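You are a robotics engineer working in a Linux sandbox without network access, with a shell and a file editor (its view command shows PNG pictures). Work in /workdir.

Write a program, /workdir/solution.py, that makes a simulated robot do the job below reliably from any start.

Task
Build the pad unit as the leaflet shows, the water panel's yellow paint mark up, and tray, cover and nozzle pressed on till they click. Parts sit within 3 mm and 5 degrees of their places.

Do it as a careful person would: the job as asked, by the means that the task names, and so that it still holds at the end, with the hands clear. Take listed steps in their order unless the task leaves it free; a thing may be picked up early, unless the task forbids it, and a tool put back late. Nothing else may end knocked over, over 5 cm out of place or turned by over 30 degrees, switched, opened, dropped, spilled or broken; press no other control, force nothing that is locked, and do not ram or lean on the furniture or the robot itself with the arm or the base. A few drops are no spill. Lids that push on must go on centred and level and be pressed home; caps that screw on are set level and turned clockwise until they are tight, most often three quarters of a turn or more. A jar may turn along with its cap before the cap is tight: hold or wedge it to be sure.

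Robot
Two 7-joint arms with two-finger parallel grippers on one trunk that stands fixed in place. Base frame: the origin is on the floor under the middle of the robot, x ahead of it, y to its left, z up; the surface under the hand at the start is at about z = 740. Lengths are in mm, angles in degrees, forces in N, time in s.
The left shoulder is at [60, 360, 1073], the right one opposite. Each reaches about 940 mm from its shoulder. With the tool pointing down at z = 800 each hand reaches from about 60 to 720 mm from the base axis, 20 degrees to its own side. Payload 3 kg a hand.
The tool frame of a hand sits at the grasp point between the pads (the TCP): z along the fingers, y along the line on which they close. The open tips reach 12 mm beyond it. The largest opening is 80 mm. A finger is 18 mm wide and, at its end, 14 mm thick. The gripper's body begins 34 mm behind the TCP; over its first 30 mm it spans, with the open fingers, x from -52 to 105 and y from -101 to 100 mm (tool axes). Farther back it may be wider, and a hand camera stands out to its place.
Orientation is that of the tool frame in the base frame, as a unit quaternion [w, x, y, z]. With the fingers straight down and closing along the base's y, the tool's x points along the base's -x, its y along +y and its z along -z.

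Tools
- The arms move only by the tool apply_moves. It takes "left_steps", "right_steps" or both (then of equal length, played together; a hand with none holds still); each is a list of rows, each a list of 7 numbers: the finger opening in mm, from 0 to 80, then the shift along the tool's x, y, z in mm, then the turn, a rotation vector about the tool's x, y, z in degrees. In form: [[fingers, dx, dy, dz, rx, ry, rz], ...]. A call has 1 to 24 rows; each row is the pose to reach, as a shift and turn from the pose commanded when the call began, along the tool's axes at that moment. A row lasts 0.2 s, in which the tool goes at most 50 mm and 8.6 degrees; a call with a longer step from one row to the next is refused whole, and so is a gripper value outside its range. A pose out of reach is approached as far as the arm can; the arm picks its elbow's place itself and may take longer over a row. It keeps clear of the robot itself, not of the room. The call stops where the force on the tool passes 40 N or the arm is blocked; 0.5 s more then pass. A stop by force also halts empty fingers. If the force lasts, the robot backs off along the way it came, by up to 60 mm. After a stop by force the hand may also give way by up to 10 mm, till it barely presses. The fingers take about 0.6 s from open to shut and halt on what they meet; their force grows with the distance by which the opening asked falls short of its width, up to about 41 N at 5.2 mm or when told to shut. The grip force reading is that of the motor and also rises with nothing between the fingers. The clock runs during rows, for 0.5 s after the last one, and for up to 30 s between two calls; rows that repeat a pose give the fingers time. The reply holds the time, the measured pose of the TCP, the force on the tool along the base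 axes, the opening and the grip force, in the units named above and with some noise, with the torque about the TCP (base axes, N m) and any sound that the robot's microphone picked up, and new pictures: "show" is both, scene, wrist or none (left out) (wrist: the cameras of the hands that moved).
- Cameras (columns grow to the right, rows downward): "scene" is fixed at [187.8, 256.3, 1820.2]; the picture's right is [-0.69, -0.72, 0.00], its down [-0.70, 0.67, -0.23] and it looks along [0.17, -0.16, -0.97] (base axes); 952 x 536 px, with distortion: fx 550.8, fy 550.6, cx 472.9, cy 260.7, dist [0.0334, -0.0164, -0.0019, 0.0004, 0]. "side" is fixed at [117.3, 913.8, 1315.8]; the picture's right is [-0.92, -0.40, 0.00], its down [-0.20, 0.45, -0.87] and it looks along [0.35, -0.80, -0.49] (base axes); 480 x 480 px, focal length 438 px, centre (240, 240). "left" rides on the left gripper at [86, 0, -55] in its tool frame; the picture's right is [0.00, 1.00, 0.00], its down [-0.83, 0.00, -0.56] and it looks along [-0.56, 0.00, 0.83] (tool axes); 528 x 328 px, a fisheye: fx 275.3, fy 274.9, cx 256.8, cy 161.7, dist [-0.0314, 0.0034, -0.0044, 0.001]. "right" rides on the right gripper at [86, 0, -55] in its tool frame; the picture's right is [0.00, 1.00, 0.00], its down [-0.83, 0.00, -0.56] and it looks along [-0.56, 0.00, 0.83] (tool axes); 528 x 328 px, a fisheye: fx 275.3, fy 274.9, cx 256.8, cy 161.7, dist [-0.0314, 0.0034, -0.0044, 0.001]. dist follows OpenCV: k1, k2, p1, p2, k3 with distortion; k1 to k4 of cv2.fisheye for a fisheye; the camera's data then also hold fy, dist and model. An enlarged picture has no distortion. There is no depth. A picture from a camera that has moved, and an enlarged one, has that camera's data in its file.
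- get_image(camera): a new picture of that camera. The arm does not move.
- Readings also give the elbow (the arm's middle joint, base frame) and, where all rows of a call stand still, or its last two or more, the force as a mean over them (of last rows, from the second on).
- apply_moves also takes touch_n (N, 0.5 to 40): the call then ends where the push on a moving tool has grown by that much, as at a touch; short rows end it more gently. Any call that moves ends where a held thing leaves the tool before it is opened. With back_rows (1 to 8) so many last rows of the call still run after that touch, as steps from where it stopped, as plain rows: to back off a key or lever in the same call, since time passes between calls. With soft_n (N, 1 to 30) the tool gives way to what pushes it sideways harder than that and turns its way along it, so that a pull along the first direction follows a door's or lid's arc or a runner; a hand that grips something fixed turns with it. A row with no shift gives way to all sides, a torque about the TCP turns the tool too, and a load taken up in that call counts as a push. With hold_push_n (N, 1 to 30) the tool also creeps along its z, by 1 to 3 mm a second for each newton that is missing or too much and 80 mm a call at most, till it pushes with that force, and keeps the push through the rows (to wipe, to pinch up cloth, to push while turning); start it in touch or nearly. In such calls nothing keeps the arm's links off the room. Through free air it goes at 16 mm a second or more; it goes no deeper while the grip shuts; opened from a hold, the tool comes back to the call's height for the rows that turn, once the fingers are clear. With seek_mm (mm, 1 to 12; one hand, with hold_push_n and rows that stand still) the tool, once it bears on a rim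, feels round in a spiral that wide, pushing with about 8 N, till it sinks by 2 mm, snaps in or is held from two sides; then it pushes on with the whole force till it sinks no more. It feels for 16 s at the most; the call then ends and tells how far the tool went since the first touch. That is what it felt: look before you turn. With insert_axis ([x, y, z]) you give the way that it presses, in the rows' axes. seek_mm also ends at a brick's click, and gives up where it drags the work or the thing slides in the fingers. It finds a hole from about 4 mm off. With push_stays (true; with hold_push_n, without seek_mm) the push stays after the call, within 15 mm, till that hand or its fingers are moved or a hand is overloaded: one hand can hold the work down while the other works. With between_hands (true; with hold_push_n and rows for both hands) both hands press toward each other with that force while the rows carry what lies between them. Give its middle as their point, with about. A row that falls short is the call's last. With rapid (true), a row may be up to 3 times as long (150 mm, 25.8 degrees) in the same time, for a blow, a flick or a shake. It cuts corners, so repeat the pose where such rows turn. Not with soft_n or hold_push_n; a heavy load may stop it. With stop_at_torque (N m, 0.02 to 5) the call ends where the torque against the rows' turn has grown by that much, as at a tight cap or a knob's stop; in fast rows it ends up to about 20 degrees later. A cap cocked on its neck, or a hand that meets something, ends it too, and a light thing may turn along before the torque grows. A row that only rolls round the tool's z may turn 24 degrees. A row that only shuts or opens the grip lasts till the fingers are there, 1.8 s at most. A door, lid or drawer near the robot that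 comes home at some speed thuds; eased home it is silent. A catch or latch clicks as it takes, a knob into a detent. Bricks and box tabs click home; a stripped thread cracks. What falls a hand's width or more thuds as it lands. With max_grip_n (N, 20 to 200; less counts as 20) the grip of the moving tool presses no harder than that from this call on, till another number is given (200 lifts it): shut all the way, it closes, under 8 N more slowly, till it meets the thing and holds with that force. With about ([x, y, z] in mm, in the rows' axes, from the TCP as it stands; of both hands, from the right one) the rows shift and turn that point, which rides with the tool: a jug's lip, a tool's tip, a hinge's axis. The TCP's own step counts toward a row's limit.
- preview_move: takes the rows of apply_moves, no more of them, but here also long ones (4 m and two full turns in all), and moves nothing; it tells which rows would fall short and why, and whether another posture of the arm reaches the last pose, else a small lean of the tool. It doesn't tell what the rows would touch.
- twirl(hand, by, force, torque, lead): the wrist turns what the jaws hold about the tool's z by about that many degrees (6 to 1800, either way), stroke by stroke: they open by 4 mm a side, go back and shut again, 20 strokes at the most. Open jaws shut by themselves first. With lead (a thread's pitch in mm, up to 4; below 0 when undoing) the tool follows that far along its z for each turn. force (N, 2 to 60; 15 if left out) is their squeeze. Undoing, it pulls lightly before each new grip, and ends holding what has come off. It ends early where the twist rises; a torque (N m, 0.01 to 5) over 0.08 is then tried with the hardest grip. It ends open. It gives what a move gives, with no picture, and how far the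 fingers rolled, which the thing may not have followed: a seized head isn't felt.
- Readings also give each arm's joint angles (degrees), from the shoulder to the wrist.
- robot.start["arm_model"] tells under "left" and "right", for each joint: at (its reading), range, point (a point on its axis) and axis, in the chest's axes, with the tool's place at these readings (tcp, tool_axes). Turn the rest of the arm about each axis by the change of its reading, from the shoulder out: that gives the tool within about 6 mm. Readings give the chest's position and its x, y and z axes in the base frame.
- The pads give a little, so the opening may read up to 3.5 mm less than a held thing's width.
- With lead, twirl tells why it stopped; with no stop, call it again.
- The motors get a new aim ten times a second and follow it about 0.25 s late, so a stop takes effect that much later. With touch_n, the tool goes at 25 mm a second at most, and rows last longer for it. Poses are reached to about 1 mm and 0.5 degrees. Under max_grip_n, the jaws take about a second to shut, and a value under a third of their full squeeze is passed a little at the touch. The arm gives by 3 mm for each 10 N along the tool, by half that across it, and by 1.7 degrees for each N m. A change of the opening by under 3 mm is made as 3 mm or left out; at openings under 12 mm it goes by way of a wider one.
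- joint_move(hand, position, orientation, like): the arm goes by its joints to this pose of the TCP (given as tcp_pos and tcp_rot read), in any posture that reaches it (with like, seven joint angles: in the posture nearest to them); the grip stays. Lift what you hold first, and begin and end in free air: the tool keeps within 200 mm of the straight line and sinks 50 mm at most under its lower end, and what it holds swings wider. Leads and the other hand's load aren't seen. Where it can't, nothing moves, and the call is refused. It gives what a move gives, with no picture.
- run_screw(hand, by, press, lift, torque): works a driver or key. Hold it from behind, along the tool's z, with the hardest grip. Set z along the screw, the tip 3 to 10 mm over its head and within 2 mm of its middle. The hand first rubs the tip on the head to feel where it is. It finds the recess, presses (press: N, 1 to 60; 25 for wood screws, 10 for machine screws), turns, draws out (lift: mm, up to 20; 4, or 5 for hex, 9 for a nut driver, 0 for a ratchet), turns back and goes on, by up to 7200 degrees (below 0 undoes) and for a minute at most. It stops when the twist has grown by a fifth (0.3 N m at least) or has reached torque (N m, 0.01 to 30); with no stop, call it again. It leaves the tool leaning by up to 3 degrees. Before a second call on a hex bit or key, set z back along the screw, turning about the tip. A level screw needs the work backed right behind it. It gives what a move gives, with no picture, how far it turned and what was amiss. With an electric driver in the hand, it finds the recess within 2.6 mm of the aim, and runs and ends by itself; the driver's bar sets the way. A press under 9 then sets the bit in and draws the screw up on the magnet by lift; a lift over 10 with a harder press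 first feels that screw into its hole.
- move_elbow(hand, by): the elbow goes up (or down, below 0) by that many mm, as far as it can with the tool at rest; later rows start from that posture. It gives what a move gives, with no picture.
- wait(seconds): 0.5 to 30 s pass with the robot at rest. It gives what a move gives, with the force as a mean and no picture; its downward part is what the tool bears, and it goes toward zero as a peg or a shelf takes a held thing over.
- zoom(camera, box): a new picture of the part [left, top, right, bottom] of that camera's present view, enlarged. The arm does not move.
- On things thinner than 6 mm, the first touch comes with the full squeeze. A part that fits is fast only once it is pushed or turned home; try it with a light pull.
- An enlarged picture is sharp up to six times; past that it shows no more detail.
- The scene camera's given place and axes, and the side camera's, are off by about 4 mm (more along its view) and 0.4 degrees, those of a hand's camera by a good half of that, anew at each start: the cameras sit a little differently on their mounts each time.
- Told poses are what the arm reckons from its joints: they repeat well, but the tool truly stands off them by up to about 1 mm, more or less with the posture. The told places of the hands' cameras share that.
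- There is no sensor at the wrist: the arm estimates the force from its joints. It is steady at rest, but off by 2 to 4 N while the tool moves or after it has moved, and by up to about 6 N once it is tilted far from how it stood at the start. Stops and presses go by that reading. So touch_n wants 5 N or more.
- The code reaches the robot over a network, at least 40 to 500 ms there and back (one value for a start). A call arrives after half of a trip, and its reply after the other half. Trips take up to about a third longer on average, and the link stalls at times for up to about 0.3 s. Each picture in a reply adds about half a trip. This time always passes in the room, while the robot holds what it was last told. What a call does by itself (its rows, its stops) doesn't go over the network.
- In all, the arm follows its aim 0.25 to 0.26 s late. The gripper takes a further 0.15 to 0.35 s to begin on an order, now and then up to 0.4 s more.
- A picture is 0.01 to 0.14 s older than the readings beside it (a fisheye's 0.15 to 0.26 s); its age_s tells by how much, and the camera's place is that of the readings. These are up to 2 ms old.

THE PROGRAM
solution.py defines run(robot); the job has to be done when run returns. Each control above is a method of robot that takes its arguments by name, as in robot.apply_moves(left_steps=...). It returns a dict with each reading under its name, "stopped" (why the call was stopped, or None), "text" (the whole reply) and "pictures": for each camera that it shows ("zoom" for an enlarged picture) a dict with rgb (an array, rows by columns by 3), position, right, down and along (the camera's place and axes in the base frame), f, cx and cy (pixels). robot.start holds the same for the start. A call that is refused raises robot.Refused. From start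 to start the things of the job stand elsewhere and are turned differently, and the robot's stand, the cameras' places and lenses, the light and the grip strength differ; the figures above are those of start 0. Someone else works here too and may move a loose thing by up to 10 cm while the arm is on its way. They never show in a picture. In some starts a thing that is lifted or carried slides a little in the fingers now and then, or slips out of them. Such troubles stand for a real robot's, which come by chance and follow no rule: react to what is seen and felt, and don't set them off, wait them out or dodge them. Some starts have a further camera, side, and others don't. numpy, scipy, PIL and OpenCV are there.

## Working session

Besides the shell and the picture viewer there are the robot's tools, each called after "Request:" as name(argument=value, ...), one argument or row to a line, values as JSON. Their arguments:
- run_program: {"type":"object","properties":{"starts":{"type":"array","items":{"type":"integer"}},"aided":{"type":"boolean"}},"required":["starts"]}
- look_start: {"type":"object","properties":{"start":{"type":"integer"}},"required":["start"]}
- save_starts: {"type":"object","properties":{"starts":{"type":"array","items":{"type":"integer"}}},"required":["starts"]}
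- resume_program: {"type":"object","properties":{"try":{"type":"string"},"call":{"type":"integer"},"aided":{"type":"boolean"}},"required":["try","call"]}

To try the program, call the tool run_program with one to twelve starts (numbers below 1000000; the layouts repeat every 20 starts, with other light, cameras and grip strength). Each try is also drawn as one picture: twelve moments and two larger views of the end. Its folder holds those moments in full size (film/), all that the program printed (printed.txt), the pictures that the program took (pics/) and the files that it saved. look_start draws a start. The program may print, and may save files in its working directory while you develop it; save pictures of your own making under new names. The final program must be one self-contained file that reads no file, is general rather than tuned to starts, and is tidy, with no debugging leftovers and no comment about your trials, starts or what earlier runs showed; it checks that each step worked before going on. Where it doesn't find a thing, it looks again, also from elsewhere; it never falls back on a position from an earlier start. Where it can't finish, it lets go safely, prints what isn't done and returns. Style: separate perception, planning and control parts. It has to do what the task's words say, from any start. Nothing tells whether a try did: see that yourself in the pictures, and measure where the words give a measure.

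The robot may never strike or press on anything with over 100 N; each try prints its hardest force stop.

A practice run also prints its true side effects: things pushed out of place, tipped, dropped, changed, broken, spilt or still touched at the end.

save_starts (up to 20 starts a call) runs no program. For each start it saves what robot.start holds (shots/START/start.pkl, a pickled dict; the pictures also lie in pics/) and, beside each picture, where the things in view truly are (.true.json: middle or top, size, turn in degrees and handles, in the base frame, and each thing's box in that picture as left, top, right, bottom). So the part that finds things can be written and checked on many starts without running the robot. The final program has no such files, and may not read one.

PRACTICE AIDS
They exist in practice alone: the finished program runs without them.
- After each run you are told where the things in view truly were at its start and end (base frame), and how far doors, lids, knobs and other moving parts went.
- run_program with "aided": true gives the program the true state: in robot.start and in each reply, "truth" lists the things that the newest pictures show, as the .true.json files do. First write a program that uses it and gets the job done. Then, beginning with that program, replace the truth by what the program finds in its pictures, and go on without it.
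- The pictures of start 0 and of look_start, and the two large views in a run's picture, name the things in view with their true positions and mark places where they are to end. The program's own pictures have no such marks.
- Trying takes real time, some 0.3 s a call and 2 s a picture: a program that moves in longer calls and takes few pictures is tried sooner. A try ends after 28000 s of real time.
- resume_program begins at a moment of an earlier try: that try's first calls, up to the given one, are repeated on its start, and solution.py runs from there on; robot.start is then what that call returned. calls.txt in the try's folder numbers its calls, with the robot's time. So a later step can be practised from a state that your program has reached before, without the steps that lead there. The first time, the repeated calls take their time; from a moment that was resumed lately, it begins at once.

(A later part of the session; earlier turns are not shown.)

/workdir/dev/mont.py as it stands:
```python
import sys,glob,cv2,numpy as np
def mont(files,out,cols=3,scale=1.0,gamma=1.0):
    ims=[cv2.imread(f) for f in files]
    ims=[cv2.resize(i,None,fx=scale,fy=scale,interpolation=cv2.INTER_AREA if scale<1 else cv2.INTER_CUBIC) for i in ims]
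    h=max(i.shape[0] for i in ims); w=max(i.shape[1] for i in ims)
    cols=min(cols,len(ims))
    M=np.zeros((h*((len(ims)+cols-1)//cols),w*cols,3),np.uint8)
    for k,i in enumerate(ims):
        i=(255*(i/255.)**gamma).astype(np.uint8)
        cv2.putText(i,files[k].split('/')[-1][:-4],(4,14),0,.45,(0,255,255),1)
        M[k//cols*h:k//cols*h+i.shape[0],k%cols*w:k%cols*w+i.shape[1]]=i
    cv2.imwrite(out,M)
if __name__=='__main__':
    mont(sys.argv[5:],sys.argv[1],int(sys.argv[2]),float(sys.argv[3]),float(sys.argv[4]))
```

View /workdir/start0/pics/000_scene.png

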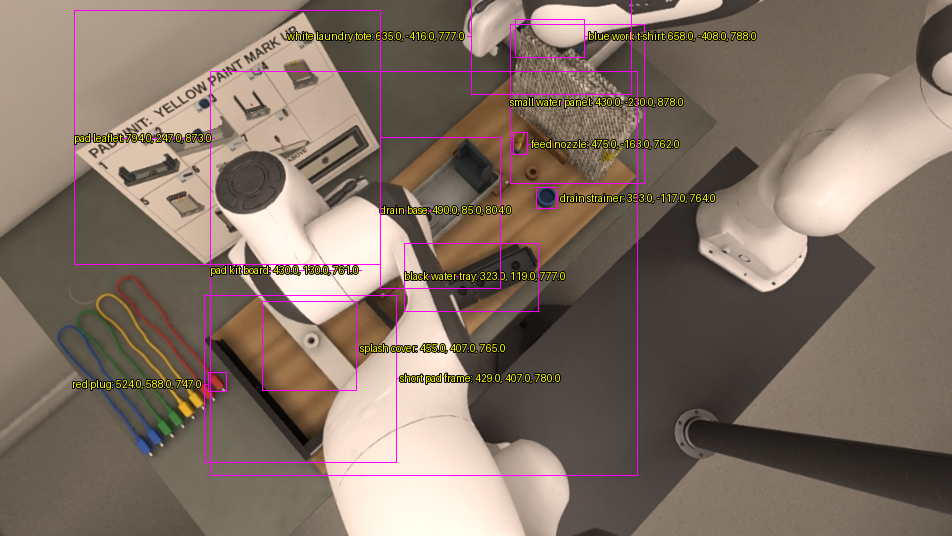

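View /workdir/v/sheet0.png

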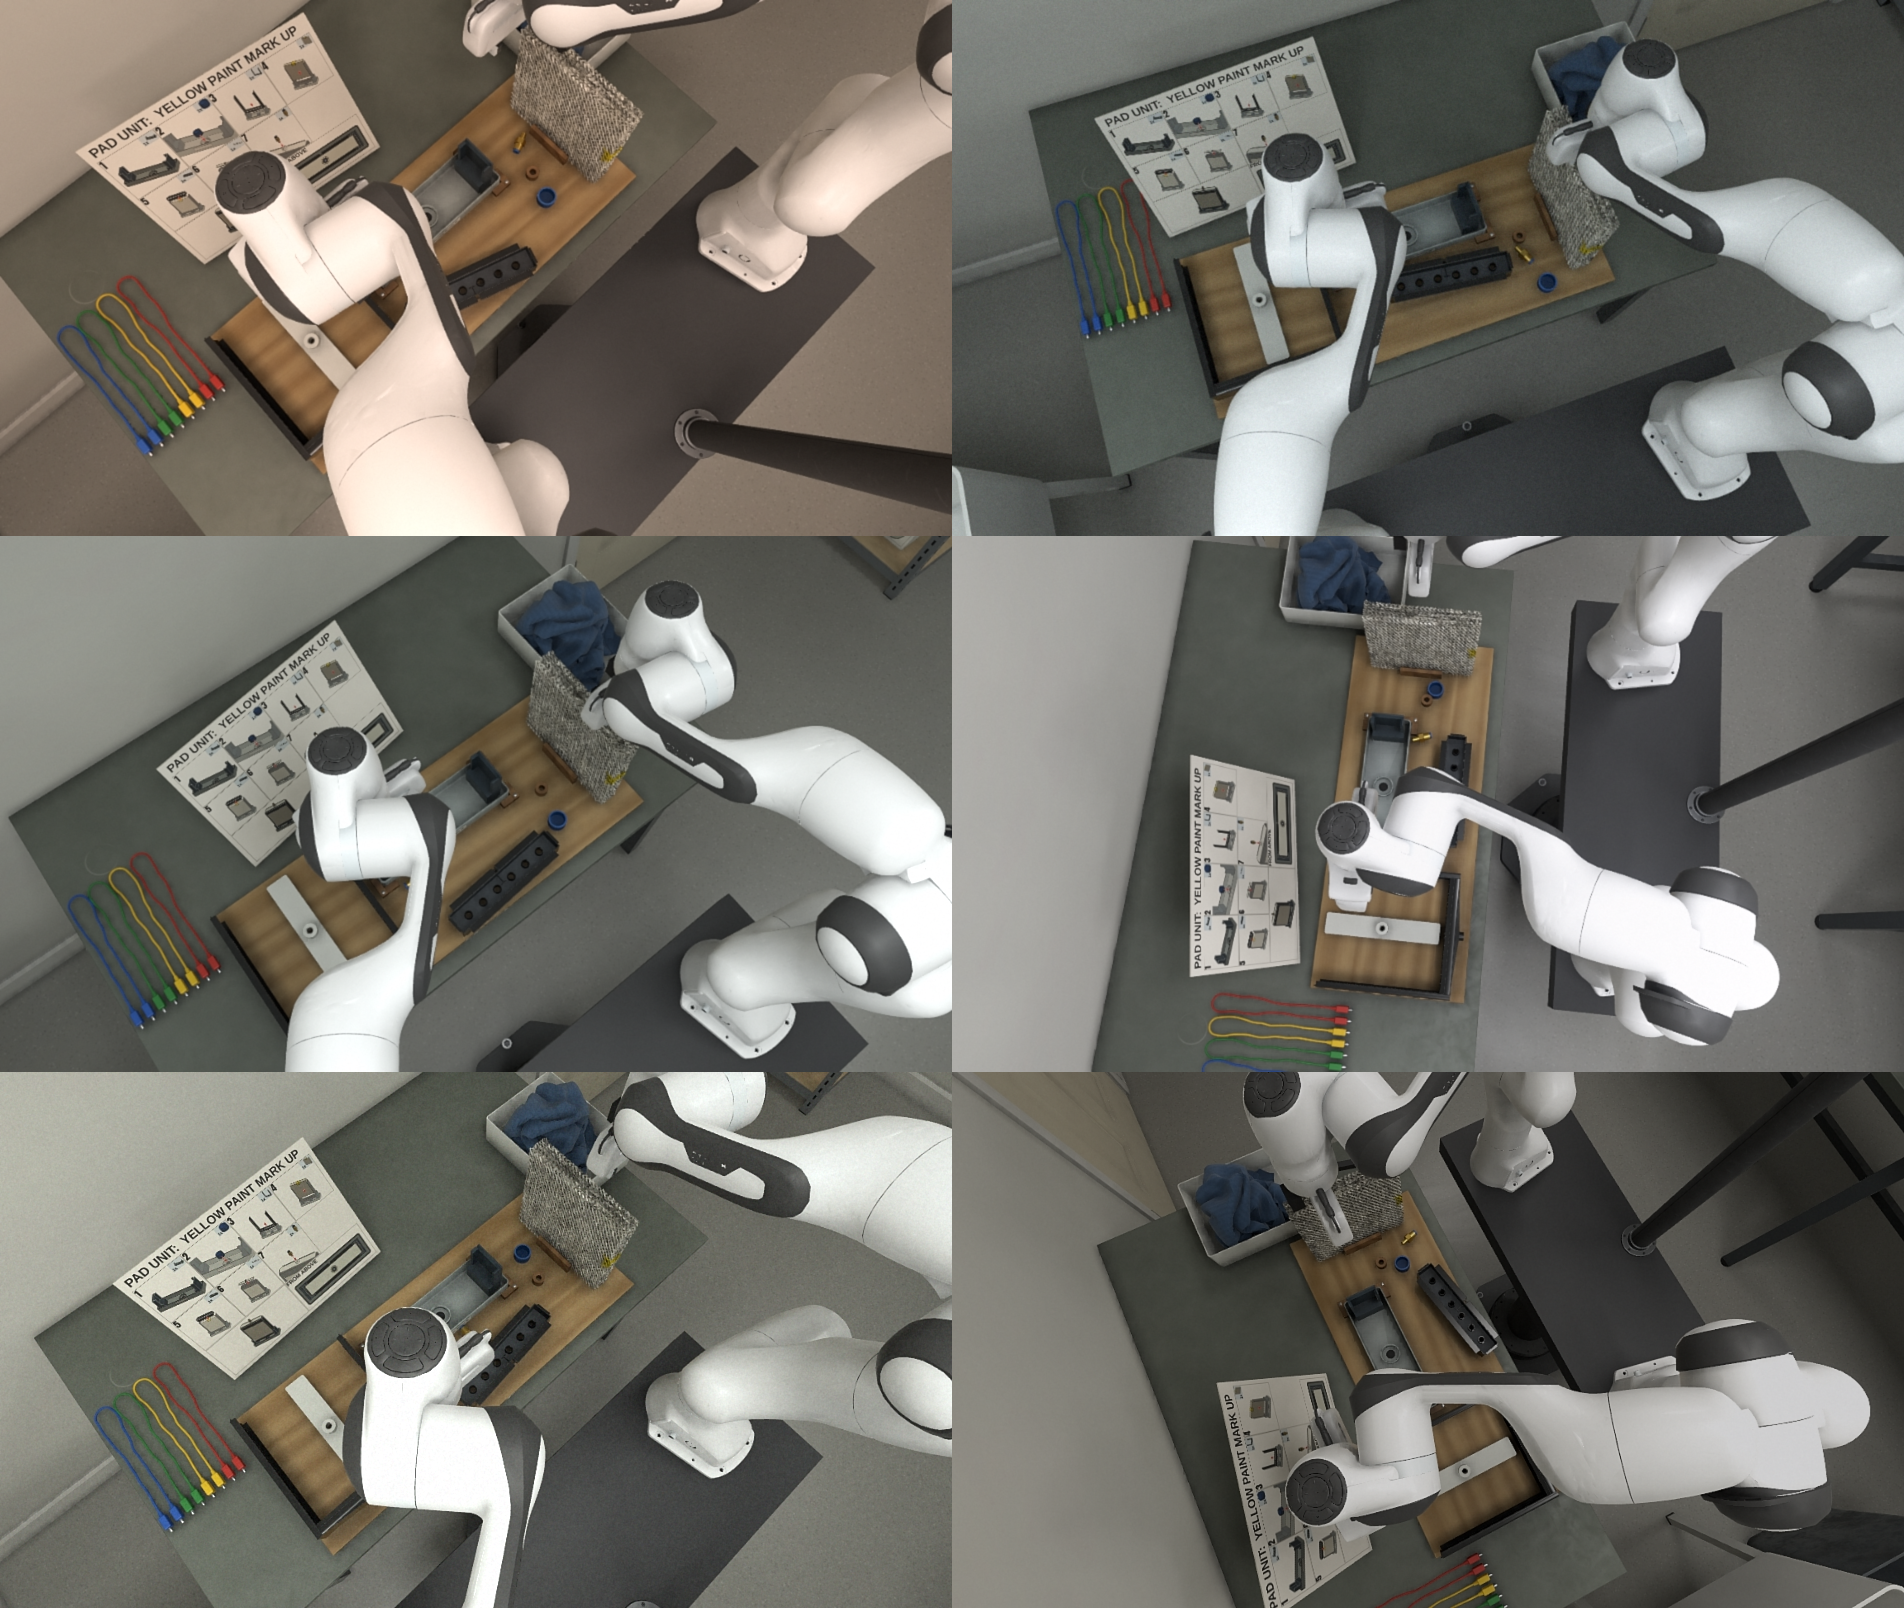

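```bash
cd /workdir && for r in runs/*; do echo $r $(ls $r/pics | grep png | grep -v ^000 | tr '\n' ' '); done; python - <<'E'
import json,glob
for s in range(20):
    T={}
    for f in glob.glob(f'shots/{s}/pics/*.true.json'):
        for t in json.load(open(f))['things']: T[t['name']]=t
    b=T['pad kit board']['centre']
    o=f'{s:2d} b{b[0]:.0f},{b[1]:.0f} '
    for n in ('drain strainer','feed nozzle','black water tray','splash cover','short pad frame','small water panel','pad leaflet'):
        if n in T: t=T[n]; o+=f"| {n.split()[-1][:4]} {t['centre'][0]-b[0]:.0f},{t['centre'][1]-b[1]:.0f},{t['yaw']:.0f} "
        else: o+='| -- '
    print(o)
E
```

```text
runs/002_start7 001_zoom.png 002_zoom.png 003_zoom.png 004_zoom.png 005_zoom.png 006_left.png
runs/003_start7 004_zoom.png 007_zoom.png 010_zoom.png 012_zoom.png 014_zoom.png 017_zoom.png 019_zoom.png 022_zoom.png 026_zoom.png 027_side.png 028_scene.png
runs/004_start7 005_zoom.png 007_zoom.png 010_zoom.png 015_zoom.png 017_zoom.png 020_zoom.png 025_zoom.png 029_zoom.png 033_zoom.png 034_side.png 035_zoom.png
runs/005_start7 005_zoom.png 006_zoom.png 007_zoom.png 008_zoom.png 013_zoom.png 016_zoom.png 018_zoom.png 022_zoom.png
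runs/006_start7 012_right.png 013_zoom.png 018_right.png 019_zoom.png 027_left.png
runs/007_start7 029_side.png 030_zoom.png 033_side.png 034_zoom.png 039_side.png 041_zoom.png 042_scene.png 043_zoom.png 044_left.png
runs/008_start7 044_side.png 045_zoom.png 052_side.png 053_zoom.png 059_side.png 060_zoom.png 067_side.png 068_zoom.png 070_scene.png 071_zoom.png
runs/009_start7 045_zoom.png 046_scene.png 047_zoom.png 049_zoom.png 050_side.png 051_scene.png 053_zoom.png 054_side.png 055_scene.png 057_zoom.png 058_side.png 059_scene.png 061_zoom.png 062_side.png 063_scene.png
runs/010_start7 027_side.png 031_side.png 033_zoom.png 035_side.png 037_side.png 038_side.png 043_side.png 044_zoom.png 047_side.png 049_side.png 050_side.png 055_side.png 056_zoom.png 058_side.png 060_side.png 061_side.png 066_side.png 067_zoom.png 070_side.png 072_side.png 073_side.png 078_side.png 079_zoom.png 081_side.png 083_side.png
runs/011_start7 027_side.png 032_side.png 034_side.png 036_side.png 037_side.png 042_side.png 045_side.png 047_side.png 048_side.png 053_side.png 055_side.png 057_side.png 058_side.png 063_side.png 066_side.png 068_side.png 069_side.png 074_side.png 076_side.png 079_side.png 080_side.png 084_side.png 087_side.png 089_side.png 090_side.png 095_side.png 102_side.png 105_side.png
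runs/012_start7 035_side.png 039_side.png 054_side.png 057_side.png 058_zoom.png 059_scene.png 060_zoom.png
runs/013_start7 062_side.png 072_side.png 077_side.png 081_right.png 082_zoom.png 085_right.png 086_zoom.png 089_side.png 090_side.png 091_zoom.png 093_zoom.png 098_side.png 099_side.png 100_zoom.png
runs/014_start7 101_side.png 102_side.png 103_zoom.png 106_side.png 108_side.png 110_side.png 115_side.png 116_side.png 117_zoom.png 121_zoom.png 127_side.png 129_side.png 130_zoom.png 132_side.png 133_left.png 134_zoom.png
runs/015_start7 136_side.png 139_side.png 141_side.png 143_side.png 146_side.png 150_side.png 152_zoom.png 155_zoom.png 156_side.png 157_zoom.png
 0 b430,130 | stra -77,-247,-45 | nozz 45,-293,-156 | tray -107,-11,72 | cove 25,277,0 | fram -1,277,-90 | pane 0,-360,-30 | leaf 364,117,-97 
 1 b530,80 | stra -132,-281,-165 | nozz -59,-260,-66 | tray -56,-92,-97 | cove 25,277,0 | fram -1,277,-90 | pane 0,-360,-35 | -- 
 2 b580,-70 | stra -94,-245,78 | nozz -15,58,179 | tray -132,-75,-85 | cove 25,277,0 | fram -1,277,-90 | pane 0,-360,-37 | leaf 336,102,-81 
 3 b530,80 | stra -39,-292,-103 | nozz -17,-172,-69 | tray -100,-45,-90 | cove 25,277,0 | fram -1,277,-90 | pane 0,-360,-32 | leaf 331,180,-80 
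 4 b480,-70 | stra 48,-280,52 | nozz -14,-62,87 | tray -102,-80,97 | cove 25,277,0 | fram -1,277,-90 | pane 0,-360,-28 | -- 
 5 b480,30 | stra -66,-238,7 | nozz -112,-295,-73 | tray -131,-68,102 | cove 25,277,0 | fram -1,277,-90 | pane 0,-360,-64 | leaf 352,117,-99 
 6 b430,80 | stra -132,-289,-23 | nozz -37,-219,38 | tray -100,-45,-90 | cove 25,277,0 | fram -1,277,-90 | pane 0,-360,-40 | leaf 295,134,-93 
 7 b530,-20 | stra -66,-255,-105 | nozz 30,-292,-16 | tray -100,-45,-90 | cove 25,277,0 | fram -1,277,-90 | pane 0,-360,-31 | -- 
 8 b530,-20 | stra 34,-303,104 | nozz -57,-212,66 | tray -100,-45,-90 | cove 25,277,0 | fram -1,277,-90 | pane 0,-360,-34 | leaf 311,199,-97 
 9 b430,-70 | stra 38,-260,-101 | nozz -114,-205,12 | tray -60,-12,95 | cove 25,277,0 | fram -1,277,-90 | pane 0,-360,-29 | leaf 370,91,-101 
10 b580,30 | stra -66,-244,37 | nozz 20,-289,-70 | tray -100,-45,-90 | cove 25,277,0 | fram -1,277,-90 | pane 0,-360,-32 | -- 
11 b430,30 | stra -81,-299,159 | nozz -56,-248,16 | tray -100,-45,-90 | cove 25,277,0 | fram -1,277,-90 | pane 0,-360,-41 | leaf 351,195,-93 
12 b430,-20 | stra -122,-244,61 | nozz 32,-277,7 | tray -100,-45,-90 | cove 25,277,0 | fram -1,277,-90 | pane 0,-360,-33 | leaf 373,155,-96 
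13 b430,30 | stra -109,-283,105 | nozz 30,-302,175 | tray -104,-89,-71 | cove 25,277,0 | fram -1,277,-90 | pane 0,-360,-36 | leaf 358,170,-79 
14 b530,30 | stra -29,-205,177 | nozz 44,-232,-98 | tray -116,-98,-85 | cove 25,277,0 | fram -1,277,-90 | pane 0,-360,-33 | leaf 379,133,-95 
15 b530,-20 | stra -122,-232,-25 | nozz 50,-308,-147 | tray -100,-45,-90 | cove 25,277,0 | fram -1,277,-90 | pane 0,-360,-32 | leaf 370,179,-84 Traceback (most recent call last):
  File "<stdin>", line 6, in <module>
KeyError: 'pad kit board'
```

```bash
cd /workdir && python dev/mont.py v/m.png 4 0.9 0.7 runs/003_start7/pics/0{04,07,10,12,14,17,19,22,26}_zoom.png runs/004_start7/pics/0{05,07,10,15,17,20,25}_zoom.png; python dev/mont.py v/m2.png 4 0.9 0.7 runs/004_start7/pics/0{29,33}_zoom.png runs/005_start7/pics/*_zoom.png runs/014_start7/pics/{117,121,130,134}_zoom.png runs/013_start7/pics/08{2,6}_zoom.png
```

```text
(no output)
```

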